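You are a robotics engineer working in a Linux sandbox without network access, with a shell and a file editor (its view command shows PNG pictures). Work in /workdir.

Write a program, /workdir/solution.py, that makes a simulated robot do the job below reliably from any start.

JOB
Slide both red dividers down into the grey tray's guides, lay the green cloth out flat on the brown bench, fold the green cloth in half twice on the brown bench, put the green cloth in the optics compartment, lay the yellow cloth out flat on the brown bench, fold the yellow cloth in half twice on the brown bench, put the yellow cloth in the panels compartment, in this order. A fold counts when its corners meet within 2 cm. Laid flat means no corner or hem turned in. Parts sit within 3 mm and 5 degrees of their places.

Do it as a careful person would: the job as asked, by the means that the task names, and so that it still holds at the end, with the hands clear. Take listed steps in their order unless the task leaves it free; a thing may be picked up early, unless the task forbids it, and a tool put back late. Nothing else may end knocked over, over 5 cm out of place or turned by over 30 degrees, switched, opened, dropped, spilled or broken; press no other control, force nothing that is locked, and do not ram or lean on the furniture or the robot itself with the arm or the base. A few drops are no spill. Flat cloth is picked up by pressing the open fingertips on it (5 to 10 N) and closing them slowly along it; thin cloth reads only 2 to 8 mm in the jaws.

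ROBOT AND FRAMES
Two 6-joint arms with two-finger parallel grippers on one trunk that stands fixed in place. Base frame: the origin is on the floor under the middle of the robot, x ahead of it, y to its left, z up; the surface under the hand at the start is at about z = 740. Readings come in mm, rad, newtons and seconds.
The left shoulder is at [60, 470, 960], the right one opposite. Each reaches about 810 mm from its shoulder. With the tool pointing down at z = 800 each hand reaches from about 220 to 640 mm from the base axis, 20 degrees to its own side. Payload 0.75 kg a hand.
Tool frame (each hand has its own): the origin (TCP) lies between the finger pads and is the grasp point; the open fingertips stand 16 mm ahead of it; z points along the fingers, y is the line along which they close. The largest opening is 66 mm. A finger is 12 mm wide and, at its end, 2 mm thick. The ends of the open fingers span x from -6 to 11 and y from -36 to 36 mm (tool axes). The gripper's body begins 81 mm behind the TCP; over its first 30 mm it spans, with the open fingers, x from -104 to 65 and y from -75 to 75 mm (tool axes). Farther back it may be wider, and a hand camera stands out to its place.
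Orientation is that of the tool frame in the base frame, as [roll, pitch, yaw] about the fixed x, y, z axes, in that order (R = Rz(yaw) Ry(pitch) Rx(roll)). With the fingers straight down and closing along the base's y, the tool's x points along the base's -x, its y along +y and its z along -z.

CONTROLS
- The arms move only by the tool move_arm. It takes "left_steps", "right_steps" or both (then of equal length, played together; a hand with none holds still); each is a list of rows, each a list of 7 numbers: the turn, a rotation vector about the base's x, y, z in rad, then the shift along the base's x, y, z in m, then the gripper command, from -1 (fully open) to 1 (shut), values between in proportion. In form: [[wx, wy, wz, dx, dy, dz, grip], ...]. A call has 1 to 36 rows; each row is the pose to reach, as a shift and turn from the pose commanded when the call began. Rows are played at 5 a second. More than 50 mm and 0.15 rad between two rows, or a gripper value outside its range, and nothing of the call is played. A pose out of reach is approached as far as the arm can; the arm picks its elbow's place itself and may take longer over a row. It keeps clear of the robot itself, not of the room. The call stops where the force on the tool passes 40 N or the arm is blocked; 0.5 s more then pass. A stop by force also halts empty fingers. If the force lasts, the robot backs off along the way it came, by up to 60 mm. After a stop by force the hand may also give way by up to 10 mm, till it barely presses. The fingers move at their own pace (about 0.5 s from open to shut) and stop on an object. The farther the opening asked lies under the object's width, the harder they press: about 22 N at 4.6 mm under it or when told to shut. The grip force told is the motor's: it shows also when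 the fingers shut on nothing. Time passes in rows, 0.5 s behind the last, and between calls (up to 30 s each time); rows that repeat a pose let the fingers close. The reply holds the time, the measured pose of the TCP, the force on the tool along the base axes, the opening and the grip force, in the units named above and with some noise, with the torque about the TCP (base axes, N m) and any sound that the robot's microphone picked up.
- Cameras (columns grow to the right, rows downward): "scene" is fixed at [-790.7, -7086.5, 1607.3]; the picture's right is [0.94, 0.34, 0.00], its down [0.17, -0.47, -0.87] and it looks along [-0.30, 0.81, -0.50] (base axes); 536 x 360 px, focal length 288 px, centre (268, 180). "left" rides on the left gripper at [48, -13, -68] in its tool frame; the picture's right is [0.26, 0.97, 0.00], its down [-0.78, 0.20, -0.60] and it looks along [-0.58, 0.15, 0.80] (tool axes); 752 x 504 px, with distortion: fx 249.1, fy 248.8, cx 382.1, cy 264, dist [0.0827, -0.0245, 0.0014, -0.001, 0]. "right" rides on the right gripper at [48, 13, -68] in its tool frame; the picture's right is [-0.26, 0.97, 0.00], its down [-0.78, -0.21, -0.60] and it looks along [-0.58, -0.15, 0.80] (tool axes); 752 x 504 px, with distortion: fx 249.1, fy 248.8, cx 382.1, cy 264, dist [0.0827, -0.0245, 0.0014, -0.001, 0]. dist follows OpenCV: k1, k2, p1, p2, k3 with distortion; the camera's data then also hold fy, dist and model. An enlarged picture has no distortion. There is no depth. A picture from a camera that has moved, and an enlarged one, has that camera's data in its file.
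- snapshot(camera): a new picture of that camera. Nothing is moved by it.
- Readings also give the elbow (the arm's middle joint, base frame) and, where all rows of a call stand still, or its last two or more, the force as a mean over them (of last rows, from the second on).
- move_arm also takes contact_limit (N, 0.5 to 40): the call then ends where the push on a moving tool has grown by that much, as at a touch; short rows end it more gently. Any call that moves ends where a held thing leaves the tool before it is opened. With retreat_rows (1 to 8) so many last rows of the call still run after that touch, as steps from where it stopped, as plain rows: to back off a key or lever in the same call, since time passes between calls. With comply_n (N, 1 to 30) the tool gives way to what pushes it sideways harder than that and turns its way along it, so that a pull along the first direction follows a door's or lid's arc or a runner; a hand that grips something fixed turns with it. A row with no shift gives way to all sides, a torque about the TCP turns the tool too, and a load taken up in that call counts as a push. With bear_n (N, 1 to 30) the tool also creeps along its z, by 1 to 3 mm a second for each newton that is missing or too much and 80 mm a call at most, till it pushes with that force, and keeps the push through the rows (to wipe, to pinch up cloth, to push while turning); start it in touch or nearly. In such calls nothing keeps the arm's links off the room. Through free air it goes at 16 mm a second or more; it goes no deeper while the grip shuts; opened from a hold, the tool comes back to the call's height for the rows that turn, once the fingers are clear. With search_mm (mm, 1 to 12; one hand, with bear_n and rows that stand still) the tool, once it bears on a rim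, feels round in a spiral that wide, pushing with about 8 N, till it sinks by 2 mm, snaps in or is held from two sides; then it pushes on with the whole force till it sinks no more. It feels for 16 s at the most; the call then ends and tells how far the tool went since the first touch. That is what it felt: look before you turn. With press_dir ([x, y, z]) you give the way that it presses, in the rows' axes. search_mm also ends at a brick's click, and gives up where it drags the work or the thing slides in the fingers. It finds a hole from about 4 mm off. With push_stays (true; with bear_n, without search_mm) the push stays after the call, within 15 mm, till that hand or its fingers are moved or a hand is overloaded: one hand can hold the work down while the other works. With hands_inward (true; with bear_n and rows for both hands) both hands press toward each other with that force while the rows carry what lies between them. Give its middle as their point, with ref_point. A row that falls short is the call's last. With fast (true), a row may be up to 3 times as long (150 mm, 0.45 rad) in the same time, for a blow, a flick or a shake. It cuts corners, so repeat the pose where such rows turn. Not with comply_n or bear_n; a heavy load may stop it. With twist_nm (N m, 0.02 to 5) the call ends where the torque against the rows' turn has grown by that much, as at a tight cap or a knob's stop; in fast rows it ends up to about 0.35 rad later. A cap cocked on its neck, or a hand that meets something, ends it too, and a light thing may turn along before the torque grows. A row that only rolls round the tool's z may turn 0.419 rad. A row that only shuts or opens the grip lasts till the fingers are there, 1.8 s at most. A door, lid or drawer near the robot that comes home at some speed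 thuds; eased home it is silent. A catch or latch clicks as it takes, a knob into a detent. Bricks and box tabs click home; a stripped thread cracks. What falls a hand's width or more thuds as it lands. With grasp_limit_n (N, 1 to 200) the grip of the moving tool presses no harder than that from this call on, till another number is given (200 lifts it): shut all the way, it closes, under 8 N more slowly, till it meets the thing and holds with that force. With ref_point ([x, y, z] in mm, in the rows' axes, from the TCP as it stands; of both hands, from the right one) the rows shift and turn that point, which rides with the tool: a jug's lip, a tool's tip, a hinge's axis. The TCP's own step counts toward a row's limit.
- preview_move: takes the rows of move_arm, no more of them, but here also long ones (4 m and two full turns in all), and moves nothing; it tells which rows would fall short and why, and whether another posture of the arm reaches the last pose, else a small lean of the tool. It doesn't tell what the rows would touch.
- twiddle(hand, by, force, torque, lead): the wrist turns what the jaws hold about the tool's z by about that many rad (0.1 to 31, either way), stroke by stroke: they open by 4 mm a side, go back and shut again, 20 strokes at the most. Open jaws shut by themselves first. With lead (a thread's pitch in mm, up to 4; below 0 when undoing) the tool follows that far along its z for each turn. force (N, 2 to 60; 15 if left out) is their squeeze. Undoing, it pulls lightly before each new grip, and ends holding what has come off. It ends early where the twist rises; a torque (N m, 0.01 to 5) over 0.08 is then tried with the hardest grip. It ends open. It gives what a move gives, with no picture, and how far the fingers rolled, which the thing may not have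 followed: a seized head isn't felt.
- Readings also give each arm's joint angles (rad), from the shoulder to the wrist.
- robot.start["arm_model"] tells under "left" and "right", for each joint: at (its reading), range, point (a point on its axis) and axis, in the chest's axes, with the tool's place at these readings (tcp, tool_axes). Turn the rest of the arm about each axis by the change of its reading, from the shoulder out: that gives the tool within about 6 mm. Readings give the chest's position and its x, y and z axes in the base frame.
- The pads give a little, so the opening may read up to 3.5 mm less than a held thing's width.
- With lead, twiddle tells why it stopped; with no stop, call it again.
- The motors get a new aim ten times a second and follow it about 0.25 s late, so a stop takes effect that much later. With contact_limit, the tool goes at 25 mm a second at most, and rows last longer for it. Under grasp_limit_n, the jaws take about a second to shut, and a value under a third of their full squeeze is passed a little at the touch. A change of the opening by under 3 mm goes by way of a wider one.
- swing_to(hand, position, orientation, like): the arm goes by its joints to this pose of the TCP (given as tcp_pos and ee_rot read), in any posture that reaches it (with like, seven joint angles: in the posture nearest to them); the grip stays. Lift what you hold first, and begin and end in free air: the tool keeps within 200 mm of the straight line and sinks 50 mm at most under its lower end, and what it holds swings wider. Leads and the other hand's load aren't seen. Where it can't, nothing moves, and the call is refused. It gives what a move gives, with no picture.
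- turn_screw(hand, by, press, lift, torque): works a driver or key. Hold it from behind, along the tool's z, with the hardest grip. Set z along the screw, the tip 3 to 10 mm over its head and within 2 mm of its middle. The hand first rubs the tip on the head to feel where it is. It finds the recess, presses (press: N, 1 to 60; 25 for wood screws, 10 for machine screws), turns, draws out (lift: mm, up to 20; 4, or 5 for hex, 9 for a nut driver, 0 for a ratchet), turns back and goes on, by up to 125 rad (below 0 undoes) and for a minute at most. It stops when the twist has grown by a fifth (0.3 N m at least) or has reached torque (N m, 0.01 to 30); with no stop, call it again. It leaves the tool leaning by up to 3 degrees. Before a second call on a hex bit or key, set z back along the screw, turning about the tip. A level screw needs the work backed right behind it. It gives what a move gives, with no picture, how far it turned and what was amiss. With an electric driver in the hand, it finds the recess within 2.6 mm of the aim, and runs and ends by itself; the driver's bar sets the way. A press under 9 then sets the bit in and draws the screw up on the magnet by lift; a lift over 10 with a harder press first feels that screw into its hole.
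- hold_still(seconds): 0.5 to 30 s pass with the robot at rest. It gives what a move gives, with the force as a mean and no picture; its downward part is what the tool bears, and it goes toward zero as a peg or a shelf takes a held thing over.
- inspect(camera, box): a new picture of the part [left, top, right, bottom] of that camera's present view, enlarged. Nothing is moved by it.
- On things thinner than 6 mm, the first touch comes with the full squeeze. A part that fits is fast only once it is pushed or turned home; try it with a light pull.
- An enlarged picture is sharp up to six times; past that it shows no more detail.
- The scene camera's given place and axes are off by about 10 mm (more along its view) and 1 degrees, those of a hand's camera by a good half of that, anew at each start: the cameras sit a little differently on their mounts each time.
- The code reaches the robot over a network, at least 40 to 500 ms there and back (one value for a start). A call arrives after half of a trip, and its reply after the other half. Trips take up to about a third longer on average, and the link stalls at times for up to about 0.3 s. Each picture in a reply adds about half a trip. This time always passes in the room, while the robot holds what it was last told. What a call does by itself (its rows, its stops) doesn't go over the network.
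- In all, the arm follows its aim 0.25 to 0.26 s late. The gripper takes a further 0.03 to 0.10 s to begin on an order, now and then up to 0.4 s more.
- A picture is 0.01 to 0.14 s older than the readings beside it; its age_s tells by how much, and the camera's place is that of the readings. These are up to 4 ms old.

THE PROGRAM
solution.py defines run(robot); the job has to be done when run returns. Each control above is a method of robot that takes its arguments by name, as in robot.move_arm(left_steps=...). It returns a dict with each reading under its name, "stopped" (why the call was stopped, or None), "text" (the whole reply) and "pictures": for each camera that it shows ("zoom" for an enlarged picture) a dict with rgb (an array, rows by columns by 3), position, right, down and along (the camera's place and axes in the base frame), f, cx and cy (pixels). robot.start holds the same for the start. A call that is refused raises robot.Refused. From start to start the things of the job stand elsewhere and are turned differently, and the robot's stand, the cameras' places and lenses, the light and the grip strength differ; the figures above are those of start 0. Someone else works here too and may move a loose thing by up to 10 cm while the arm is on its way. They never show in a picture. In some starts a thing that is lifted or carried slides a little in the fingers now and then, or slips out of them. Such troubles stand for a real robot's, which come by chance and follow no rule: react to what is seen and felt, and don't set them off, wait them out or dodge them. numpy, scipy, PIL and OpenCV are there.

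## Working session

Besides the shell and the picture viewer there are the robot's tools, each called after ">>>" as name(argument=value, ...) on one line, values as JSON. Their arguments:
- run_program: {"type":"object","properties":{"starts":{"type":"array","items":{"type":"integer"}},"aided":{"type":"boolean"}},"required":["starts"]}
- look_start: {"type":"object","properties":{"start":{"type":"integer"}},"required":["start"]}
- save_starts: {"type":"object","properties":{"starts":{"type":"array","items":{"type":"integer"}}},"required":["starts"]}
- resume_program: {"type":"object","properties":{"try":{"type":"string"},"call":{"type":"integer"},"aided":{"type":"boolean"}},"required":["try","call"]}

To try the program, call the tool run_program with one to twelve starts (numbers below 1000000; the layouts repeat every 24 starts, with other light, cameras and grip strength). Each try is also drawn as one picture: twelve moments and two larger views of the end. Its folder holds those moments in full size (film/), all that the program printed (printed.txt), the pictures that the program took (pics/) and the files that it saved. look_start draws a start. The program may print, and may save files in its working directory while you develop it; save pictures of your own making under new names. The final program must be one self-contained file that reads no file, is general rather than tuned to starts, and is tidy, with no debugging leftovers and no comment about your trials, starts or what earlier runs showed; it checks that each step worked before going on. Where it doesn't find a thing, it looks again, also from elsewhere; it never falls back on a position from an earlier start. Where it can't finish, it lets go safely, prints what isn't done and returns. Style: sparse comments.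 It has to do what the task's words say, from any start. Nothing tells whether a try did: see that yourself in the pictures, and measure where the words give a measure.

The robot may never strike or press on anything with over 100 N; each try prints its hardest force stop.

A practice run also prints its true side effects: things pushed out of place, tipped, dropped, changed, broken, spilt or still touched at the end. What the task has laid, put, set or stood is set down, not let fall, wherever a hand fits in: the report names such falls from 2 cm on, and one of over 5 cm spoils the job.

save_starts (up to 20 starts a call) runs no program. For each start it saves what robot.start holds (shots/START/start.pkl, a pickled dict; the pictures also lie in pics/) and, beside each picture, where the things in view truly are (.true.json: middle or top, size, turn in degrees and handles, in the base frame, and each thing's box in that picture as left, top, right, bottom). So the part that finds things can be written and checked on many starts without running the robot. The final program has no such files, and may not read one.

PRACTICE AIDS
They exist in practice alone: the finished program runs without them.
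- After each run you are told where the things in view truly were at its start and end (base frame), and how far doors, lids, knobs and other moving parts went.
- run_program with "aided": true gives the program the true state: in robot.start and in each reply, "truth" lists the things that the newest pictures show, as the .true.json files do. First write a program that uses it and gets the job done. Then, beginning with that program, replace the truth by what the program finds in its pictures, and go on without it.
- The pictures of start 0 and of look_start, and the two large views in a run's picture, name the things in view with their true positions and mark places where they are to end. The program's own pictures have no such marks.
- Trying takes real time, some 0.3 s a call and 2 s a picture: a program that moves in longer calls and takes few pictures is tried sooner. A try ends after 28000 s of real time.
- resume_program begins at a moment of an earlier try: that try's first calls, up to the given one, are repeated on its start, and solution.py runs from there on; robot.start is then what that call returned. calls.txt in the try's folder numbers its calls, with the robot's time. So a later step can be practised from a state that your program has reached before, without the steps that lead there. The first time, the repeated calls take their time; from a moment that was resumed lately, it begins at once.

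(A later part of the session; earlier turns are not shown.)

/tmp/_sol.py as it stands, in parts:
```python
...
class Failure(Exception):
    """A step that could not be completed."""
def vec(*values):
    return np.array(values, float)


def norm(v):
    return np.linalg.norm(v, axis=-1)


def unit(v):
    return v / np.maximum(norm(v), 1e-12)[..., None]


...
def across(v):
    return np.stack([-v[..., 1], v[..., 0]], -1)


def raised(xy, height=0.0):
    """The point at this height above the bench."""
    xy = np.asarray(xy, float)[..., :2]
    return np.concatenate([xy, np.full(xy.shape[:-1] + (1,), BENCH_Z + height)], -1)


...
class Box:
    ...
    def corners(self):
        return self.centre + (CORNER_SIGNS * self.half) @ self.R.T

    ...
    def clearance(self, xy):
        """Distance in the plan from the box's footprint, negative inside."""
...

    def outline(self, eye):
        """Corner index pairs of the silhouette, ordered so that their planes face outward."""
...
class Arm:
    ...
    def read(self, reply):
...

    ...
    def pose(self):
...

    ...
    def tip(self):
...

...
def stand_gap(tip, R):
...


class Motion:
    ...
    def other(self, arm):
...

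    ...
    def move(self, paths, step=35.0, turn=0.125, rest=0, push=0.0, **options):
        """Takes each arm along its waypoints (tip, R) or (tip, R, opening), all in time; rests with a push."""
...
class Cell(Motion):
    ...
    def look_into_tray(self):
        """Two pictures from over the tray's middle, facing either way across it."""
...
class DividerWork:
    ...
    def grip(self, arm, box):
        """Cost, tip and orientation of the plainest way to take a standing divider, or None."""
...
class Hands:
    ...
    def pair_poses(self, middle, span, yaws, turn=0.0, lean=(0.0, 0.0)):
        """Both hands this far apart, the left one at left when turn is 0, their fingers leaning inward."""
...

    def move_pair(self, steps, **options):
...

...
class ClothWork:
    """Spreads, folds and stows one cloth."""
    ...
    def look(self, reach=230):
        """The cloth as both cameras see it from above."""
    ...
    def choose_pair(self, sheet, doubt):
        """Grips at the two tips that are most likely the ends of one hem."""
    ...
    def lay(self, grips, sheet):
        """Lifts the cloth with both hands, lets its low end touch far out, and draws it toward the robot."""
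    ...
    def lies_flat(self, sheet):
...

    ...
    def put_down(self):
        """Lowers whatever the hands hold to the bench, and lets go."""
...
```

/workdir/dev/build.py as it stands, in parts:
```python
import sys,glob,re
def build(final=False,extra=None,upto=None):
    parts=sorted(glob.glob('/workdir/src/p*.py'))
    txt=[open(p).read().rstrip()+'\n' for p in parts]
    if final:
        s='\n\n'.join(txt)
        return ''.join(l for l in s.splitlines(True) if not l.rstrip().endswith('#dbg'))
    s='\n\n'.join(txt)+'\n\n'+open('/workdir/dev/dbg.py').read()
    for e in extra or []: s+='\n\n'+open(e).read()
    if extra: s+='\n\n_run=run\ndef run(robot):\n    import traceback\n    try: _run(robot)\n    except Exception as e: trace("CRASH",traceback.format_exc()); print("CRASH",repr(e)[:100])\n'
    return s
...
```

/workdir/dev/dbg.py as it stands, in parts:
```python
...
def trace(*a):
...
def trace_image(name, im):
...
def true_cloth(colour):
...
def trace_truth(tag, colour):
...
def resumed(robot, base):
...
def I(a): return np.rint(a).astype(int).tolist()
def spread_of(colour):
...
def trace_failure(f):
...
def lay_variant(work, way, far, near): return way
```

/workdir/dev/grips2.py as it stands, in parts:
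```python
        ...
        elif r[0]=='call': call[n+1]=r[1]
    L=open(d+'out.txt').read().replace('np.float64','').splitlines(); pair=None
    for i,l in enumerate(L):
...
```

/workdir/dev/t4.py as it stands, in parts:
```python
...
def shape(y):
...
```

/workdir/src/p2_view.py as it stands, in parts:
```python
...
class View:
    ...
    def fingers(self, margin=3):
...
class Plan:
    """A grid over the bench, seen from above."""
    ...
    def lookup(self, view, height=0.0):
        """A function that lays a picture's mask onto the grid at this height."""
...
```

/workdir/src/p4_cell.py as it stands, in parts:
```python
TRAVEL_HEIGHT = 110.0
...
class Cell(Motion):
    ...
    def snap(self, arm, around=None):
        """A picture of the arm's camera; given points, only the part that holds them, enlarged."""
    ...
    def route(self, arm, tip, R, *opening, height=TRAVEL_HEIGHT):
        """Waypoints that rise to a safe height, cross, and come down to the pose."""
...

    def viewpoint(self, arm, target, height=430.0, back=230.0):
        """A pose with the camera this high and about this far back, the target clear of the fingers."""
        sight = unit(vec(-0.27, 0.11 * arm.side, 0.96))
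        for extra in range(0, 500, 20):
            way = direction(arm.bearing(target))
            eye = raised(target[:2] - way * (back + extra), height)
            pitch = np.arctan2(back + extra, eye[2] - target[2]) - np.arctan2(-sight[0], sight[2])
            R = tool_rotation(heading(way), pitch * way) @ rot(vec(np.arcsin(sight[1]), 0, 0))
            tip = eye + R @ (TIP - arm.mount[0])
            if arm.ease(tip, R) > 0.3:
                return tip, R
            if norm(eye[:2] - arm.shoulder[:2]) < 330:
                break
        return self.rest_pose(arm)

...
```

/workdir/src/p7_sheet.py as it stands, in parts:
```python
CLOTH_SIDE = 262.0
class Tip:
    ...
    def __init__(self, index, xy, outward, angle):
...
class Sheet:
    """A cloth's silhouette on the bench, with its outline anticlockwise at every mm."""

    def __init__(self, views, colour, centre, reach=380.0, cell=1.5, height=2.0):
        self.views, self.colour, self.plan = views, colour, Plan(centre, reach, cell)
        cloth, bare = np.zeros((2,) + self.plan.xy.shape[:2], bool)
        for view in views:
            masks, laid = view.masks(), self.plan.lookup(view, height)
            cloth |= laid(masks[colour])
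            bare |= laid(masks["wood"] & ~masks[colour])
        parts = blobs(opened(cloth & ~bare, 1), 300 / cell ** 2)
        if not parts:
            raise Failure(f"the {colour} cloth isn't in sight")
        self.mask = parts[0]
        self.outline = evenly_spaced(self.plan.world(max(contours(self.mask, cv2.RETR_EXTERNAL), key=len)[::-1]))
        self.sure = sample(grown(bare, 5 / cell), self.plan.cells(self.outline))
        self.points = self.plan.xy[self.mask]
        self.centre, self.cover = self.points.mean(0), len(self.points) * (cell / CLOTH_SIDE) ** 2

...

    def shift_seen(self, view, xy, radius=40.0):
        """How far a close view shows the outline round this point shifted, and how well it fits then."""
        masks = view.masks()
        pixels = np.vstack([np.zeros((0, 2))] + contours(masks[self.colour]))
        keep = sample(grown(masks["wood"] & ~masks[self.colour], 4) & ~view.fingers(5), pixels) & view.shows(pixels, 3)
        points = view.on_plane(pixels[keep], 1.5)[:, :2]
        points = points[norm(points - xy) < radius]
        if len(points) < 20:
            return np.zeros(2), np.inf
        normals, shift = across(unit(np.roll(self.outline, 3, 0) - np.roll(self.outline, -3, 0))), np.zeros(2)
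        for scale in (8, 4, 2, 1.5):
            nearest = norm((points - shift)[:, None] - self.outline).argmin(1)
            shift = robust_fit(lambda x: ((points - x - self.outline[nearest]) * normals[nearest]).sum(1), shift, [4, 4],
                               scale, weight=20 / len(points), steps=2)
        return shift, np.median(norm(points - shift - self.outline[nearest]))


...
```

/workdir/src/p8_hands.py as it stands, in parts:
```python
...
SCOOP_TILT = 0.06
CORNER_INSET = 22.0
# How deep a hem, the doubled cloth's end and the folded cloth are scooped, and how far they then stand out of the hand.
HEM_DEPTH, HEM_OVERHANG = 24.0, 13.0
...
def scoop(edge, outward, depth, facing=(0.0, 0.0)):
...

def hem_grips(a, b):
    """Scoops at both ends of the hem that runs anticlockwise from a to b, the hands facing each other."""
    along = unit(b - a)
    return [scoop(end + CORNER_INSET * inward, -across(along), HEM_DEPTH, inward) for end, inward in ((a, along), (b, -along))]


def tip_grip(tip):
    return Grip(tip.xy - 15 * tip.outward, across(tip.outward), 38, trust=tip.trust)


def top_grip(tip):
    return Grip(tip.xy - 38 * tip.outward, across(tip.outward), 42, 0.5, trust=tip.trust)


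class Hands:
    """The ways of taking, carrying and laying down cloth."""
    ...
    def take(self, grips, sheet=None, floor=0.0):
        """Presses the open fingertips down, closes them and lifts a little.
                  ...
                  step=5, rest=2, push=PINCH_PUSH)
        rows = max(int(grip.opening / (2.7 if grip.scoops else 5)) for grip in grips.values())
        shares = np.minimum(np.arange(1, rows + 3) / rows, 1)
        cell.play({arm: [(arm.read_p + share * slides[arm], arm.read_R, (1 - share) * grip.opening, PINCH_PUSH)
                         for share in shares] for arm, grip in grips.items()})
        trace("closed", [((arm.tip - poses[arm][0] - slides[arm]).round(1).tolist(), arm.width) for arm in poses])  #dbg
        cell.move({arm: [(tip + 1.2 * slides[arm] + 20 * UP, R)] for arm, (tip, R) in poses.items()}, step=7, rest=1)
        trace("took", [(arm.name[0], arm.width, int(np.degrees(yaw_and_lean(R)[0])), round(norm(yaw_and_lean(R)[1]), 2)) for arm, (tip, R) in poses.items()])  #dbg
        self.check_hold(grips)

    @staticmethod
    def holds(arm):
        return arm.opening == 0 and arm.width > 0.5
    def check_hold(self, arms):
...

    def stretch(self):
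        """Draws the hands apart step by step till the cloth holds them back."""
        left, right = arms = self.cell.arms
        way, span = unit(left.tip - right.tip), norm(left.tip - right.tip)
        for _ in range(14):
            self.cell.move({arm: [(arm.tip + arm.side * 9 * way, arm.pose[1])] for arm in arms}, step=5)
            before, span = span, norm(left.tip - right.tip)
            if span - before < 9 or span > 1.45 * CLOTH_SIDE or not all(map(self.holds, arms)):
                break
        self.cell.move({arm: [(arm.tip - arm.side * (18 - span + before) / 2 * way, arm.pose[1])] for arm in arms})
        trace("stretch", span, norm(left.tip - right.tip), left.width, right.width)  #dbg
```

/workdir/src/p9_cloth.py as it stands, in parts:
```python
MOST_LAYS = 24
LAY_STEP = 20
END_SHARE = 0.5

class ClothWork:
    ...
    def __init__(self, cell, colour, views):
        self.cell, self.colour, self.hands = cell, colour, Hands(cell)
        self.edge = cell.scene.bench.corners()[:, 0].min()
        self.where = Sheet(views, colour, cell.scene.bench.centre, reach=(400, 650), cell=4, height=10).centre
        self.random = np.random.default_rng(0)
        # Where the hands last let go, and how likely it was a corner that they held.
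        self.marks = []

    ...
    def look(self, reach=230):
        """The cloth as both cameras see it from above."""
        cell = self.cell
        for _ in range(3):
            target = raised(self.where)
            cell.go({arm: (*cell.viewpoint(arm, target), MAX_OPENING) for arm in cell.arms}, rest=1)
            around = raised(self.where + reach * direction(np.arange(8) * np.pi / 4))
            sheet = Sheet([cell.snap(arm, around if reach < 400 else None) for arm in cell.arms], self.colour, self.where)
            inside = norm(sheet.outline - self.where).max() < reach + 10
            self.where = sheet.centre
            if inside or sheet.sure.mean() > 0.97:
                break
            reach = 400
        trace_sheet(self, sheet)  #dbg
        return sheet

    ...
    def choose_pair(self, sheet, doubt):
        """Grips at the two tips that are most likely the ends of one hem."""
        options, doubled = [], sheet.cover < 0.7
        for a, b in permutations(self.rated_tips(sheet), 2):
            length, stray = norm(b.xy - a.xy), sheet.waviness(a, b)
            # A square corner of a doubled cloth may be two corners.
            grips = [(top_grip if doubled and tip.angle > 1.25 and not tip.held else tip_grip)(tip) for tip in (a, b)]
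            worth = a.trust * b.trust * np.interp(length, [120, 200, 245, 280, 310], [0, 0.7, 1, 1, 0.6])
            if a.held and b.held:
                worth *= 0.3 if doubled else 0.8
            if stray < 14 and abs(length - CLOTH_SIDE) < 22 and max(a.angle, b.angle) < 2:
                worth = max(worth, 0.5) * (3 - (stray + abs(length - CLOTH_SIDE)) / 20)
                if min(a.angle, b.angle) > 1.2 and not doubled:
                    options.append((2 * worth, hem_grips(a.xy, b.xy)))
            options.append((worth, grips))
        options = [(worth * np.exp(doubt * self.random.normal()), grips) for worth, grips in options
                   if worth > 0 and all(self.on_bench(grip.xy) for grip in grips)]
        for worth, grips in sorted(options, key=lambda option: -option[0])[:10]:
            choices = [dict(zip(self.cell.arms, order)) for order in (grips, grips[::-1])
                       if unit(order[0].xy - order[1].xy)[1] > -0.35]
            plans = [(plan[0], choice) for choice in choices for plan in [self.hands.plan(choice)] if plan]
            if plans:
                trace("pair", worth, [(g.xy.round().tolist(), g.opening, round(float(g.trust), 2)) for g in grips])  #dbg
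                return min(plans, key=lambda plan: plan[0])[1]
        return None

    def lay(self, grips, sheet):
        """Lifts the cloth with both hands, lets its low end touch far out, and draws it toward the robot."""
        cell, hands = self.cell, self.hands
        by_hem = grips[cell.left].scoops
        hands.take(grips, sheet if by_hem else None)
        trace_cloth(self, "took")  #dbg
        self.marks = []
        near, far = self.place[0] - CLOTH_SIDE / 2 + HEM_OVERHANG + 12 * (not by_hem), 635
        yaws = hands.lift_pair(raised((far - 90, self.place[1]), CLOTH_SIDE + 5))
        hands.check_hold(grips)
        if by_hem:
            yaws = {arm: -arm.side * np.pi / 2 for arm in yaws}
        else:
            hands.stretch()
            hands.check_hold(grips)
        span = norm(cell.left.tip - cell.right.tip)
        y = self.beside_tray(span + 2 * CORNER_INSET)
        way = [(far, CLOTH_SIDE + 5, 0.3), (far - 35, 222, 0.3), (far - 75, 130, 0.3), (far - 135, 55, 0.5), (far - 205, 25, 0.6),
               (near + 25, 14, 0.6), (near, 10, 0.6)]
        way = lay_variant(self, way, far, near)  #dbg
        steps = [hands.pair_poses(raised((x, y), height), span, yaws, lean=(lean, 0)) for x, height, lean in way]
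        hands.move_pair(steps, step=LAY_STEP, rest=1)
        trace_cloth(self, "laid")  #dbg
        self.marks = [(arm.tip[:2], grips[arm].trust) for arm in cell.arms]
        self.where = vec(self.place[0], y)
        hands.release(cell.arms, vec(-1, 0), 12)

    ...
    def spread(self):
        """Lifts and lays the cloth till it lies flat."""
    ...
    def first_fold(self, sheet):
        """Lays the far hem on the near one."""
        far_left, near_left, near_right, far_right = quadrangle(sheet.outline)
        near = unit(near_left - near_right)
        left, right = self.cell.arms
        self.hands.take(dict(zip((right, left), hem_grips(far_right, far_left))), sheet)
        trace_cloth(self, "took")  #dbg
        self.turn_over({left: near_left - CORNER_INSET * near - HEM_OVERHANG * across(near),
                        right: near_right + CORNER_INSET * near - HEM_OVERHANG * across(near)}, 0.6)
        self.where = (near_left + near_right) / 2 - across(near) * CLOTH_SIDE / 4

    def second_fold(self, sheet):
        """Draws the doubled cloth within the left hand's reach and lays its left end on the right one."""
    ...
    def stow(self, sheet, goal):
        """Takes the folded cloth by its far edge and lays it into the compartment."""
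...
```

```bash
cd /workdir; python - <<'EOF'
p='src/p7_sheet.py'; s=open(p).read()
s=s.replace('''    def __init__(self, views, colour, centre, reach=380.0, cell=1.5, height=2.0):
        self.views, self.colour, self.plan = views, colour, Plan(centre, reach, cell)
        cloth, bare = np.zeros((2,) + self.plan.xy.shape[:2], bool)
        for view in views:
            masks, laid = view.masks(), self.plan.lookup(view, height)
            cloth |= laid(masks[colour])
            bare |= laid(masks["wood"] & ~masks[colour])
''','''    def __init__(self, views, colour, tray, centre, reach=380.0, cell=1.5, height=2.0):
        self.views, self.colour, self.plan = views, colour, Plan(centre, reach, cell)
        cloth, bare = np.zeros((2,) + self.plan.xy.shape[:2], bool)
        on_tray = tray.clearance(self.plan.xy) < 4
        for view in views:
            masks, laid = view.masks(), self.plan.lookup(view, height)
            cloth |= laid(masks[colour])
            bare |= laid(masks["wood"] & ~masks[colour]) | on_tray & laid(~masks[colour] & ~view.fingers(3))
''')
s=s.replace('''    def shift_seen(''','''    def edge(self, index):
        """A point of the outline, and the way out of the cloth there."""
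        before, point, after = self.outline[(index + np.array([-10, 0, 10])) % len(self.outline)]
        return point, across(unit(before - after))

    def shift_seen(''')
open(p,'w').write(s)

p='src/p8_hands.py'; s=open(p).read()
a=s.index('def hem_grips'); b=s.index('def tip_grip')
s=s[:a]+'''def hem_grips(sheet, first, last):
    """Scoops at both ends of the hem between these indices of the outline, the hands facing each other."""
    along, grips = unit(sheet.outline[last] - sheet.outline[first]), []
    for index, way in ((first, 1), (last, -1)):
        edge, outward = sheet.edge(index + way * CORNER_INSET)
        grips.append(scoop(edge, unit(outward - across(along)), HEM_DEPTH, way * along))
    return grips


'''+s[b:]
s=s.replace("CORNER_INSET = 22.0","CORNER_INSET = 22")
s=s.replace("+ 1.5 * abs(lean) \\","+ 1.5 * abs(abs(lean) - 0.3 * (not grip.scoops)) \\")
s=s.replace("across(tip.outward), 42, 0.5, trust","across(tip.outward), 44, 0.5, trust")
s=s.replace('''    def stretch(self):
        """Draws the hands apart step by step till the cloth holds them back."""
        left, right = arms = self.cell.arms
        way, span = unit(left.tip - right.tip), norm(left.tip - right.tip)
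        for _ in range(14):
''','''    def stretch(self, most):
        """Draws the hands apart step by step till the cloth holds them back."""
        left, right = arms = self.cell.arms
        way, span = unit(left.tip - right.tip), norm(left.tip - right.tip)
        if span > most - 12:
            return
        for _ in range(14):
''')
s=s.replace("span > 1.45 * CLOTH_SIDE or","span > most - 9 or")
open(p,'w').write(s)

p='src/p4_cell.py'; s=open(p).read()
a=s.index('    def go('); b=s.index('    def viewpoint')
s=s[:a]+'''    def travel(self, goals, height, **options):
        """Moves the hands together, or one after the other where their ways cross."""
        routes = {arm: self.route(arm, *goal, height=height) for arm, goal in goals.items()}
        for late in self.arms if len(routes) > 1 else ():
            with suppress(Failure):
                return self.move(routes if late is self.left else routes | self.delayed(routes, late), **options)
        return self.move(routes | self.delayed(routes, self.left), **options)

    def delayed(self, routes, arm):
        return {arm: [arm.pose] * len(routes[self.other(arm)]) + routes[arm]} if len(routes) > 1 else {}

    def go(self, goals, height=TRAVEL_HEIGHT, **options):
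        if not self.travel(goals, height, **options):
            trace("go stopped")  #dbg
            self.move({arm: [(arm.tip + [25 * (stand_gap(*arm.pose) < 20), 0, 30], arm.pose[1])] for arm in goals})
            if not self.travel(goals, height + 30, **options):
                raise Failure("an arm is blocked on its way")

'''+s[b:]
s=s.replace('''        for late in self.arms if len(routes) > 1 else ():
            with suppress(Failure):
                return self.move(routes if late is self.left else routes | self.delayed(routes, late), **options)
        return self.move(routes | self.delayed(routes, self.left), **options)

    def delayed(self, routes, arm):
        return {arm: [arm.pose] * len(routes[self.other(arm)]) + routes[arm]} if len(routes) > 1 else {}
''','''        plans = [routes] + [routes | {late: [late.pose] * len(routes[early]) + routes[late]}
                            for early, late in permutations(routes, 2)]
        for plan in plans[:-1]:
            with suppress(Failure):
                return self.move(plan, **options)
        return self.move(plans[-1], **options)
''')
open(p,'w').write(s)

p='src/p9_cloth.py'; s=open(p).read()
s=s.replace("Sheet(views, colour, cell.scene.bench.centre,","Sheet(views, colour, cell.scene.tray, cell.scene.bench.centre,")
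s=s.replace('''            sheet = Sheet([cell.snap(arm, around if reach < 400 else None) for arm in cell.arms], self.colour, self.where)
''','''            views = [cell.snap(arm, around if reach < 400 else None) for arm in cell.arms]
            sheet = Sheet(views, self.colour, cell.scene.tray, self.where)
''')
s=s.replace("options, doubled = [], sheet.cover < 0.7","options, doubled = [], sheet.cover < 0.56")
s=s.replace('''            if stray < 14 and abs(length - CLOTH_SIDE) < 22 and max(a.angle, b.angle) < 2:
                worth = max(worth, 0.5) * (3 - (stray + abs(length - CLOTH_SIDE)) / 20)
                if min(a.angle, b.angle) > 1.2 and not doubled:
                    options.append((2 * worth, hem_grips(a.xy, b.xy)))
''','''            flaws = stray / 30 + abs(length - CLOTH_SIDE) / 40 + np.maximum(vec(a.angle, b.angle) - 1.75, 0).sum()
            if flaws < 2:
                worth = max(worth, (2 - flaws) * (1 if doubled else 0.5))
                if min(a.angle, b.angle) > 1.0 and not doubled:
                    options.append((worth + 2 - flaws - 0.3 * (a.held + b.held), hem_grips(sheet, a.index, b.index)))
''')
s=s.replace('''        if by_hem:
            yaws = {arm: -arm.side * np.pi / 2 for arm in yaws}
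        else:
            hands.stretch()
            hands.check_hold(grips)
''','''        if by_hem:
            yaws = {arm: -arm.side * np.pi / 2 for arm in yaws}
        hands.stretch(CLOTH_SIDE - 2 * CORNER_INSET if by_hem else 1.4 * CLOTH_SIDE)
        hands.check_hold(grips)
''')
s=s.replace('''        self.hands.take(dict(zip((right, left), hem_grips(far_right, far_left))), sheet)
''','''        ends = (norm(sheet.outline - corner).argmin() for corner in (far_right, far_left))
        self.hands.take(dict(zip((right, left), hem_grips(sheet, *ends))), sheet)
''')
open(p,'w').write(s)
EOF
grep -n "def lookup" -A12 src/p2_view.py; grep -n "def fingers" -A14 src/p2_view.py; cat dev/x9.py | head -30; sed -n 183,188p runs/035_start4/calls.txt
```

```text
220:    def lookup(self, view, height=0.0):
221-        """A function that lays a picture's mask onto the grid at this height."""
222-        pixels = view.project(raised(self.xy, height))
223-        inside = view.shows(pixels)
224-        return lambda mask: sample(mask, pixels) & inside
225-
226-    def world(self, cells):
227-        return self.origin + np.asarray(cells) * self.cell
228-
229-    def cells(self, xy):
230-        return (np.asarray(xy)[..., :2] - self.origin) / self.cell
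231-
232-
170:    def fingers(self, margin=3):
171-        mask = np.zeros(self.rgb.shape[:2], np.uint8)
172-        p, R = self.arm.mount
173-        for side in (1, -1):
174-            for part in FINGER_PARTS:
175-                local = ((part + [0, self.width / 2, 0]) * [1, side, 1] - p) @ R
176-                local[:, 2] = np.maximum(local[:, 2], 3)
177-                hull = cv2.convexHull((local[:, :2] / local[:, 2:]).astype(np.float32))[:, 0]
178-                rim = np.linspace(hull, np.roll(hull, -1, 0), 12, axis=1).reshape(-1, 2)
179-                cv2.fillPoly(mask, [np.rint(self.pixels(np.c_[rim, np.ones(len(rim))])).astype(np.int32)], 1)
180-        return grown(mask, margin)
181-
182-    def masks(self):
183-        """Where the picture shows each of the things, told by colour."""
184-        if self.known_masks:
def I(a): return np.rint(a).astype(int).tolist()
def tr(c,order,arm=None):
    c.snap(arm or c.left); t=true_cloth('green')
    if t is None: c.snap(c.right); t=true_cloth('green')
    return t[0][order]-[0,0,740],t[1],t[2]-740
def scoop(c,h,specs,depth,P):
    op=depth+P['gap']; push=P['push']
    poses=h.plan_pinch({a:(xy-out*(depth-op/2),heading(out)+np.pi/2) for a,(xy,out) in specs.items()},4)[1]
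    for a,(xy,out) in specs.items():
        yaw,lean=yaw_and_lean(poses[a][1]); poses[a]=poses[a][0],tool_rotation(yaw,lean-out*P['tilt'])
    h.hover(poses,op)
    over={a:(t+12*UP,R,op) for a,(t,R) in poses.items()}
    c.move({a:[p] for a,p in over.items()},step=14,rest=1); c.settle(over,within=1.3,tries=2)
    c.move({a:[(t+(2+5*norm(R[:2,2]))*UP,R)] for a,(t,R) in poses.items()},step=5,rest=2,push=push)
    rows=int(op/2.7)
    c.play({a:[(a.read_p-s*np.r_[out,0]*op/2,a.read_R,op*(1-s),push) for s in np.r_[np.arange(1,rows+1)/rows,1,1]] for a,(xy,out) in specs.items()})
    trace('closed',[((a.tip-raised(xy-out*depth)).round(1).tolist(),a.width) for a,(xy,out) in specs.items()])
    c.move({a:[(raised(xy-out*(depth+3),18),poses[a][1])] for a,(xy,out) in specs.items()},step=8,rest=1)
    return {a:(xy-out*depth,poses[a][1]) for a,(xy,out) in specs.items()}
def page(c,h,grips,goals,P,tag,order):
    t=tr(c,order,list(grips)[0]); trace(tag,'held',I(t[0]),t[2],[(I(a.tip),a.width) for a in grips])
    paths={}
    for a,(xy,R) in grips.items():
        d=goals[a]-xy; half=norm(d)/2; yaw,lean=yaw_and_lean(R); k=P['peak']
        arc=[(0.25,0.33*half),(0.6,0.7*k*half),(1,k*half),(1.4,0.7*k*half),(1.75,0.33*half),(2,P['height'])]
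        paths[a]=[h.held_pose(a,raised(xy+d*far/2,z),yaw,lean-unit(d)*P['lean']*far/2) for far,z in arc]
    c.move(paths,step=P['speed'],rest=1)
    t=tr(c,order,list(grips)[0]); trace(tag,'laid',I(t[0]),t[2],[(I(a.tip),a.width) for a in grips])
    h.release(list(grips),P['ro'],unit(d)*P['away'])
def run(robot):
183 359.1 s move_arm
184 359.2 s inspect
185 359.4 s inspect
186 363.0 s move_arm
187 363.2 s snapshot
188 363.4 s snapshot
```

```bash
cd /workdir; python - <<'EOF'
p='src/p8_hands.py'; s=open(p).read()
s=s.replace('''        self.check_hold(grips)

    @staticmethod
    def holds''','''        trace_miss(self, grips)  #dbg
        self.check_hold(grips)

    @staticmethod
    def holds''')
open(p,'w').write(s)
p='dev/dbg.py'; s=open(p).read()
s+='''
def trace_miss(h, grips):
    for a in grips:
        if not h.holds(a): trace_image('miss', h.cell.snap(a).rgb[..., ::-1])
def work_on(c, colour, where):
    w = ClothWork.__new__(ClothWork)
    w.cell, w.colour, w.hands, w.edge, w.where, w.marks = c, colour, Hands(c), c.scene.bench.corners()[:, 0].min(), vec(*where), []
    w.random = np.random.default_rng(0)
    return w
'''
open(p,'w').write(s)
EOF
cat > dev/x13.py <<'EOF'
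def run(robot):
    c=resumed(robot,'035_start4'); w=work_on(c,'green',(400,0)); w.marks=[(vec(308,101),.8),(vec(307,-102),.8)]
    for k in range(8):
        sheet=w.look(); trace('RES',k,w.lies_flat(sheet),sheet.cover)
        try: w.lay(w.choose_pair(sheet,0),sheet)
        except Failure as f: trace_failure(f); w.put_down()
    sheet=w.look(); trace('RES',k,w.lies_flat(sheet),sheet.cover)
EOF
python dev/build.py dev/x13.py; sed -i 's/(\[\\d\]+)\[\.\\d\]\*\\)/([\\d]+)[.\\d]*,/' dev/sheets.py; grep -n "findall" dev/sheets.py
```

```text
built 2070 lines
14:                if '] pair' in l: tag+=' '+'/'.join(x for x in re.findall(r'\], ([\d]+)[.\d]*,',l))
```

>>> resume_program(try="035_start4", call=185, aided=true)

```text
start 4: the program ran to its end; ended at 605 s after 146 calls; force stops 0; side effects: none; picture: runs/036_start4/film.png
truly, at the start (base frame, mm): divider middle [348.0, -4.0, 762.0], turned 78.0 degrees; divider middle [535.0, -49.0, 762.0], turned 160.0 degrees; green cloth middle [342.0, 351.0, 758.0], its own corners [[341.0, 342.0, 740.0], [301.0, 293.0, 761.0], [333.0, 328.0, 807.0], [436.0, 407.0, 741.0]], 26% lying open; brown bench top [585.0, 0.0, 740.0], turned -90.0 degrees; optics compartment top [365.0, -310.0, 744.0], turned -90.0 degrees; yellow cloth middle [586.0, 267.0, 756.0], its own corners [[526.0, 355.0, 746.0], [574.0, 286.0, 740.0], [597.0, 140.0, 741.0], [635.0, 279.0, 750.0]], 22% lying open; panels compartment top [589.0, -310.0, 744.0], turned -90.0 degrees; cloth tray middle [477.0, -310.0, 757.0], turned -90.0 degrees
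truly, at the end (base frame, mm): divider middle [498.0, -310.0, 766.0], turned 90.0 degrees; divider middle [456.0, -310.0, 766.0], turned 90.0 degrees; green cloth middle [397.0, 8.0, 742.0], its own corners [[509.0, 154.0, 741.0], [266.0, 111.0, 752.0], [283.0, -141.0, 743.0], [516.0, -77.0, 746.0]], 97% lying open; brown bench top [585.0, 0.0, 740.0], turned -90.0 degrees; optics compartment top [365.0, -310.0, 744.0], turned -90.0 degrees; yellow cloth middle [591.0, 338.0, 754.0], its own corners [[582.0, 351.0, 740.0], [589.0, 335.0, 741.0], [650.0, 283.0, 741.0], [620.0, 352.0, 748.0]], 20% lying open; panels compartment top [589.0, -310.0, 744.0], turned -90.0 degrees; cloth tray middle [477.0, -310.0, 757.0], turned -90.0 degrees
```

```bash
cd /workdir; grep -v "truth\|shift\|lifted\|RES" runs/036_start4/out.txt | sed 's/np.float64//g' | cut -c1-175 | head -60; python dev/sheets.py 5 380 036_start4
```

```text
[360s c3 r465] look green area 0.964 sure 1.00 sides [251. 250. 256. 263.] gaps [3.7 1.5 0.5 5.1] [[537, 127], [287, 145], [251, -103], [506, -134]]
[360s c3 r465] pair 1.92 [([500.0, -109.0], 32.0, 1.0), ([527.0, 99.0], 32.0, 1.0)]
[373s c11 r477] closed [([-1.4, -2.9, 3.4], 1.6), ([-2.2, 0.8, 2.5], 1.5)]
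[375s c12 r479] took [('l', 1.6, -83, (0.31)), ('r', 1.5, 84, (0.16))]
[375s c13 r480] took l[507, 97, 19]w1.6 r[475, -109, 17]w1.5 [[500, 122, 25], [283, 144, 7], [249, -116, 3], [475, -119, 16]] 0.87 29.0
[385s c16 r496] laid l[295, 105, 11]w1.6 r[294, -103, 7]w1.5 [[292, 130, 16], [514, 110, 1], [491, -154, 1], [295, -114, 6]] 0.87 17.0
[391s c21 r502] look green area 0.916 sure 1.00 sides [244. 262. 233. 260.] gaps [2.5 5.3 7.2 0.8] [[531, 107], [289, 135], [274, -127], [507, -151]]
[391s c21 r502] pair 1.22 [([500.0, -133.0], 32.0, 1.0), ([520.0, 74.0], 32.0, 1.0)]
[404s c29 r516] closed [([3.0, 1.8, 4.7], 1.9), ([3.9, 0.2, 1.7], 1.9)]
[405s c30 r519] took [('l', 1.9, -79, (0.45)), ('r', 1.9, 85, (0.06))]
[405s c31 r520] took l[498, 70, 15]w1.9 r[475, -132, 14]w1.9 [[293, 130, 1], [490, 90, 1], [476, -154, 19], [284, -118, 9]] 0.77 30.0
[411s c34 r530] stretch 205.0 201.8 1.9 1.9
[418s c36 r547] laid l[296, 101, 9]w1.9 r[295, -103, 8]w1.9 [[497, 148, 1], [317, 113, 13], [295, -125, 9], [482, -80, 7]] 0.79 25.0
[424s c41 r554] look green area 0.829 sure 1.00 sides [210. 258. 230. 260.] gaps [ 4.2  2.6  0.7 24.1] [[496, 151], [287, 136], [282, -122], [512, -109]]
[424s c41 r554] pair 1.8 [([295.0, 111.0], 32.0, 1.0), ([291.0, -101.0], 32.0, 1.0)]
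[436s c49 r569] closed [([-5.8, -3.6, 1.4], 1.9), ([-5.3, 0.3, 3.5], 1.8)]
[438s c50 r571] took [('l', 1.8, -94, (0.06)), ('r', 1.8, 90, (0.31))]
[438s c51 r572] took l[319, 113, 18]w1.8 r[308, -102, 19]w1.8 [[496, 150, 2], [329, 121, 7], [310, -128, 32], [479, -81, 3]] 0.75 44.0
[449s c54 r595] laid l[293, 108, 8]w1.9 r[294, -108, 7]w1.8 [[492, 153, 1], [309, 107, 3], [292, -131, 24], [490, -85, 1]] 0.83 33.0
[455s c59 r603] look green area 0.873 sure 1.00 sides [225. 261. 230. 267.] gaps [ 5.3  9.3  2.3 19.1] [[493, 156], [269, 133], [282, -127], [511, -110]]
[455s c59 r603] pair 1.29 [([283.0, 106.0], 32.0, 1.0), ([289.0, -104.0], 32.0, 1.0)]
[468s c67 r616] closed [([-5.2, -2.5, 2.3], 9.4), ([-3.3, 3.8, 2.6], 3.1)]
[469s c68 r619] took [('l', 2.2, -89, (0.16)), ('r', 2.1, 91, (0.16))]
[469s c69 r620] took l[307, 109, 19]w2.2 r[312, -104, 19]w2.1 [[496, 150, 3], [309, 123, 10], [318, -129, 32], [485, -87, 1]] 0.75 43.0
[480s c72 r645] laid l[297, 105, 9]w2.2 r[295, -107, 9]w1.9 [[499, 146, 1], [300, 118, 1], [298, -132, 22], [481, -88, 7]] 0.82 32.0
[487s c77 r653] look green area 0.870 sure 1.00 sides [227. 258. 226. 263.] gaps [ 5.9  6.   0.8 24. ] [[499, 150], [272, 131], [288, -127], [514, -113]]
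[487s c77 r653] pair 1.11 [([279.0, 103.0], 32.0, 1.0), ([284.0, -109.0], 32.0, 1.0)]
[499s c85 r666] closed [([-6.7, -2.2, 1.4], 2.1), ([-2.4, 2.3, 3.6], 1.8)]
[500s c86 r669] took [('l', 1.9, -87, (0.06)), ('r', 1.8, 82, (0.31))]
[500s c87 r670] took l[301, 103, 21]w1.9 r[301, -112, 18]w1.8 [[495, 145, 5], [316, 116, 14], [300, -132, 17], [475, -88, 7]] 0.77 37.0
[512s c90 r695] laid l[297, 107, 10]w1.9 r[299, -106, 10]w1.8 [[512, 148, 3], [316, 118, 6], [298, -126, 11], [503, -97, 1]] 0.84 24.0
[518s c95 r703] look green area 0.897 sure 1.00 sides [224. 258. 244. 266.] gaps [ 5.5  4.   0.9 17.1] [[513, 152], [290, 136], [279, -122], [523, -113]]
[518s c95 r703] pair 1.22 [([293.0, 111.0], 32.0, 1.0), ([285.0, -101.0], 32.0, 1.0)]
[530s c103 r715] closed [([-6.8, -0.6, 1.2], 2.1), ([-4.1, 2.7, 3.5], 1.9)]
[532s c104 r717] took [('l', 1.9, -96, (0.06)), ('r', 1.9, 87, (0.31))]
[532s c105 r718] took l[316, 110, 19]w1.9 r[306, -104, 20]w1.9 [[508, 146, 4], [327, 121, 6], [305, -123, 27], [492, -99, 1]] 0.77 34.0
[543s c108 r741] laid l[296, 107, 8]w2.1 r[295, -108, 8]w1.9 [[508, 142, 1], [312, 118, 2], [292, -124, 19], [472, -78, 12]] 0.82 24.0
[549s c113 r749] look green area 0.915 sure 1.00 sides [260. 258. 247. 263.] gaps [ 7.1 31.4  4.3 49.7] [[508, 149], [249, 125], [279, -131], [526, -114]]
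[549s c113 r750] pair 0.29 [([285.0, -115.0], 38, 0.8), ([293.0, 112.0], 38, 0.45)]
[562s c119 r762] closed [([-0.5, 1.8, 3.4], 0.0), ([3.0, 1.1, 4.1], 1.8)]
[563s c120 r764] STOP stopped in row 4 (left hand): the held thing left the tool; the commanded pose is now the measured one
[564s c121 r765] took [('l', 0.0, -48, (0.3)), ('r', 1.6, 36, (0.3))]
[564s c122 r766] FAIL the left hand doesn't hold the cloth < lay take check_hold
[574s c129 r774] look green area 0.876 sure 0.99 sides [232. 251. 247. 267.] gaps [10.9  4.7  0.1 46.1] [[481, 164], [254, 119], [271, -132], [515, -101]]
[574s c129 r775] pair 1.31 [([266.0, 94.0], 32.0, 1.0), ([276.0, -111.0], 32.0, 1.0)]
[585s c136 r787] closed [([-3.1, -0.7, 1.7], 1.6), ([-4.3, 2.2, 3.7], 1.6)]
[587s c137 r790] took [('l', 1.6, -88, (0.16)), ('r', 1.6, 91, (0.31))]
[587s c138 r791] took l[289, 96, 21]w1.6 r[298, -110, 21]w1.6 [[477, 157, 1], [288, 99, 36], [309, -138, 34], [464, -68, 12]] 0.77 50.0
[598s c141 r814] laid l[293, 103, 8]w1.6 r[294, -103, 7]w1.5 [[510, 155, 1], [290, 105, 24], [286, -134, 22], [517, -76, 6]] 0.93 36.0
[605s c146 r822] look green area 0.995 sure 1.00 sides [257. 262. 261. 265.] gaps [ 5.4 11.1  1.1 22.6] [[511, 158], [256, 122], [288, -139], [547, -104]]
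```

View /tmp/a.png

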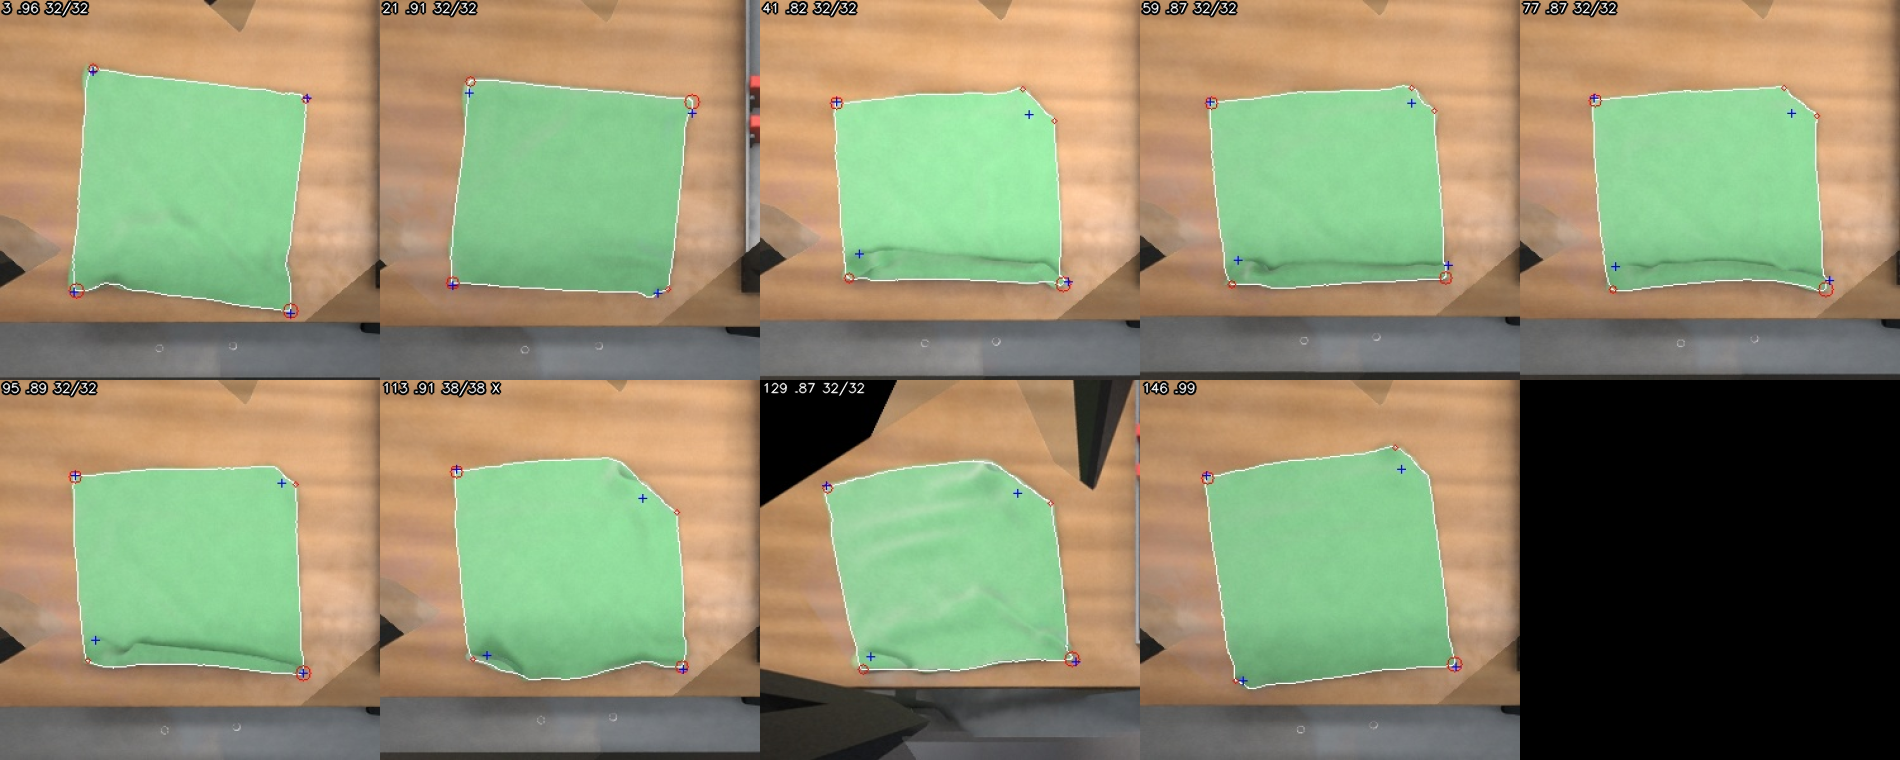

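```bash
cd /workdir; head -3 runs/036_start4/calls.txt; grep -n "43[6-9]\.\|44[0-9]\." runs/036_start4/calls.txt; cat > dev/x14.py <<'EOF'
def corners_now(c):
    c.snap(c.left); t=true_cloth('green')
    if t is None: c.snap(c.right); t=true_cloth('green')
    return t[0]-[0,0,740],t[1],t[2]-740
def run(robot):
    c=resumed(robot,'036_start4'); w=work_on(c,'green',(400,0)); h=w.hands
    yaws={a:-a.side*np.pi/2 for a in c.arms}; span=216; near=293
    def P(x,z,lean=0.3): return h.pair_poses(raised((x,0),z),span,yaws,lean=(lean,0))
    tail=[(near+25,16,.6),(near,10,.6)]
    V={'line20':([(635,262),(near+45,35,.5)]+tail,dict(step=20)),
       'graze20':([(635,262),(620,225),(555,205),(near+45,35,.5)]+tail,dict(step=20)),
       'line45':([(635,262),(near+45,35,.5)]+tail,dict(step=45)),
       'fling70':([(635,275),(near+70,60,.5)]+tail,dict(step=70,turn=.3,fast=True)),
       'fling110':([(635,275),(near+70,60,.5)]+tail,dict(step=110,turn=.3,fast=True))}
    for rnd in range(2):
      for name,(way,opt) in V.items():
        h.move_pair([P(360,130),P(430,275)],step=35,rest=4)
        hang=corners_now(c)[0]; low=np.argsort(hang[:,2])[:2]; low=low[np.argsort(-hang[low,1])]
        h.move_pair([P(*x) for x in way],rest=2,**opt)
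        t=corners_now(c)
        trace('RES',name,'hang',I(hang[low]),'laid',I(t[0][low]),'sep',round(norm(t[0][low[0]]-t[0][low[1]])),t[1],c.left.width,c.right.width)
EOF
python dev/build.py dev/x14.py
```

```text
1 2.0 s move_arm
2 2.2 s snapshot
3 2.4 s snapshot
234:234 436.4 s move_arm
235:235 437.9 s move_arm
236:236 438.0 s snapshot
237:237 442.0 s move_arm
238:238 449.0 s move_arm
239:239 449.1 s snapshot
built 2084 lines
```

>>> resume_program(try="036_start4", call=237, aided=true)

```text
start 4: the program ran to its end; ended at 532 s after 40 calls; force stops 0; side effects: optics cloth is still touched; picture: runs/037_start4/film.png
truly, at the start (base frame, mm): divider middle [348.0, -4.0, 762.0], turned 78.0 degrees; divider middle [535.0, -49.0, 762.0], turned 160.0 degrees; green cloth middle [342.0, 351.0, 758.0], its own corners [[341.0, 342.0, 740.0], [301.0, 293.0, 761.0], [333.0, 328.0, 807.0], [436.0, 407.0, 741.0]], 26% lying open; brown bench top [585.0, 0.0, 740.0], turned -90.0 degrees; optics compartment top [365.0, -310.0, 744.0], turned -90.0 degrees; yellow cloth middle [586.0, 267.0, 756.0], its own corners [[526.0, 355.0, 746.0], [574.0, 286.0, 740.0], [597.0, 140.0, 741.0], [635.0, 279.0, 750.0]], 22% lying open; panels compartment top [589.0, -310.0, 744.0], turned -90.0 degrees; cloth tray middle [477.0, -310.0, 757.0], turned -90.0 degrees
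truly, at the end (base frame, mm): green cloth middle [382.0, 4.0, 744.0], its own corners [[497.0, 147.0, 743.0], [310.0, 106.0, 743.0], [294.0, -131.0, 769.0], [507.0, -109.0, 741.0]], 82% lying open; brown bench top [585.0, 0.0, 740.0], turned -90.0 degrees; cloth tray middle [477.0, -310.0, 757.0], turned -90.0 degrees
```

```bash
cd /workdir; grep "RES\|STOP\|TEXT\|CRASH\|Error\|Failure" runs/037_start4/out.txt | cut -c1-200 | head -30
```

```text
[454s c4 r146] RES line20 hang [[428, 144, 62], [421, -106, 57]] laid [[497, 149, 2], [510, -109, 1]] sep 258 0.82 1.8 1.8
[466s c8 r172] RES graze20 hang [[435, 143, 65], [434, -109, 61]] laid [[495, 151, 2], [510, -107, 1]] sep 258 0.83 1.8 1.8
[474s c12 r191] RES line45 hang [[435, 141, 65], [431, -110, 61]] laid [[496, 153, 2], [511, -106, 1]] sep 259 0.82 1.8 1.8
[481s c16 r207] RES fling70 hang [[435, 143, 62], [432, -108, 56]] laid [[494, 152, 2], [513, -108, 1]] sep 261 0.82 1.6 1.9
[487s c20 r222] RES fling110 hang [[438, 144, 60], [420, -106, 52]] laid [[495, 153, 3], [513, -106, 1]] sep 260 0.81 1.6 1.9
[499s c24 r243] RES line20 hang [[433, 143, 59], [425, -106, 56]] laid [[495, 150, 3], [507, -107, 1]] sep 257 0.83 1.6 1.8
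[510s c28 r265] RES graze20 hang [[439, 140, 58], [424, -109, 59]] laid [[494, 156, 3], [511, -102, 1]] sep 259 0.83 1.6 1.8
[519s c32 r283] RES line45 hang [[432, 139, 59], [412, -110, 61]] laid [[500, 151, 3], [511, -106, 1]] sep 257 0.83 1.6 1.8
[526s c36 r297] RES fling70 hang [[429, 137, 59], [413, -109, 62]] laid [[497, 153, 3], [512, -104, 1]] sep 257 0.82 1.6 1.8
[532s c40 r310] RES fling110 hang [[433, 141, 55], [411, -104, 59]] laid [[498, 148, 3], [508, -108, 1]] sep 256 0.82 1.6 1.9
```

```bash
cd /workdir; python - <<'EOF'
p='src/p9_cloth.py'; s=open(p).read()
s=s.replace('''        way = [(far, CLOTH_SIDE + 5, 0.3), (far - 35, 222, 0.3), (far - 75, 130, 0.3), (far - 135, 55, 0.5), (far - 205, 25, 0.6),
               (near + 25, 14, 0.6), (near, 10, 0.6)]
        way = lay_variant(self, way, far, near)  #dbg
''','''        # Coming down less steeply than going back keeps the low hem from being tucked under.
        way = [(far, CLOTH_SIDE, 0.3), (near + 45, 35, 0.5), (near + 22, 15, 0.6), (near, 10, 0.6)]
''')
s=s.replace("LAY_STEP = 20\n","").replace("step=LAY_STEP","step=32")
open(p,'w').write(s)
EOF
cat > dev/x15.py <<'EOF'
MOST_LAYS=6
def run(robot):
    c=resumed(robot,'035_start4'); w=work_on(c,'green',(400,0)); w.marks=[(vec(308,101),.8),(vec(307,-102),.8)]
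    sheet=w.spread(); trace('RES flat',spread_of(w.colour))
    w.first_fold(sheet); sheet=w.look(190); trace('RES F1',spread_of(w.colour))
    w.second_fold(sheet); sheet=w.look(150); trace('RES F2',spread_of(w.colour))
    t=c.scene.tray; goal=sorted([t.centre[:2]+s*112*t.R[:2,0] for s in (1,-1)],key=lambda p:p[0])[0]
    w.stow(sheet,goal); v=c.look_into_tray(); trace('RES stow',spread_of(w.colour)); trace_truth('END '+str(I(goal)),w.colour)
    trace_image('tray',np.hstack([x.rgb[...,::-1] for x in v]))
EOF
python dev/build.py dev/x15.py
```

```text
built 2070 lines
```

>>> resume_program(try="035_start4", call=185, aided=true)

```text
start 4: the program ran to its end; ended at 547 s after 105 calls; force stops 0; side effects: none; picture: runs/038_start4/film.png
truly, at the start (base frame, mm): divider middle [348.0, -4.0, 762.0], turned 78.0 degrees; divider middle [535.0, -49.0, 762.0], turned 160.0 degrees; green cloth middle [342.0, 351.0, 758.0], its own corners [[341.0, 342.0, 740.0], [301.0, 293.0, 761.0], [333.0, 328.0, 807.0], [436.0, 407.0, 741.0]], 26% lying open; brown bench top [585.0, 0.0, 740.0], turned -90.0 degrees; optics compartment top [365.0, -310.0, 744.0], turned -90.0 degrees; yellow cloth middle [586.0, 267.0, 756.0], its own corners [[526.0, 355.0, 746.0], [574.0, 286.0, 740.0], [597.0, 140.0, 741.0], [635.0, 279.0, 750.0]], 22% lying open; panels compartment top [589.0, -310.0, 744.0], turned -90.0 degrees; cloth tray middle [477.0, -310.0, 757.0], turned -90.0 degrees
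truly, at the end (base frame, mm): divider middle [498.0, -310.0, 766.0], turned 90.0 degrees; divider middle [456.0, -310.0, 766.0], turned 90.0 degrees; green cloth middle [355.0, -7.0, 744.0], its own corners [[313.0, 134.0, 753.0], [438.0, 75.0, 744.0], [450.0, -152.0, 745.0], [327.0, -101.0, 741.0]], 71% lying open; brown bench top [585.0, 0.0, 740.0], turned -90.0 degrees; yellow cloth middle [591.0, 338.0, 754.0], its own corners [[582.0, 351.0, 740.0], [589.0, 335.0, 741.0], [650.0, 283.0, 741.0], [620.0, 352.0, 748.0]], 20% lying open; cloth tray middle [477.0, -310.0, 757.0], turned -90.0 degrees
CRASH Failure("the green cloth doesn't lie flat")
```

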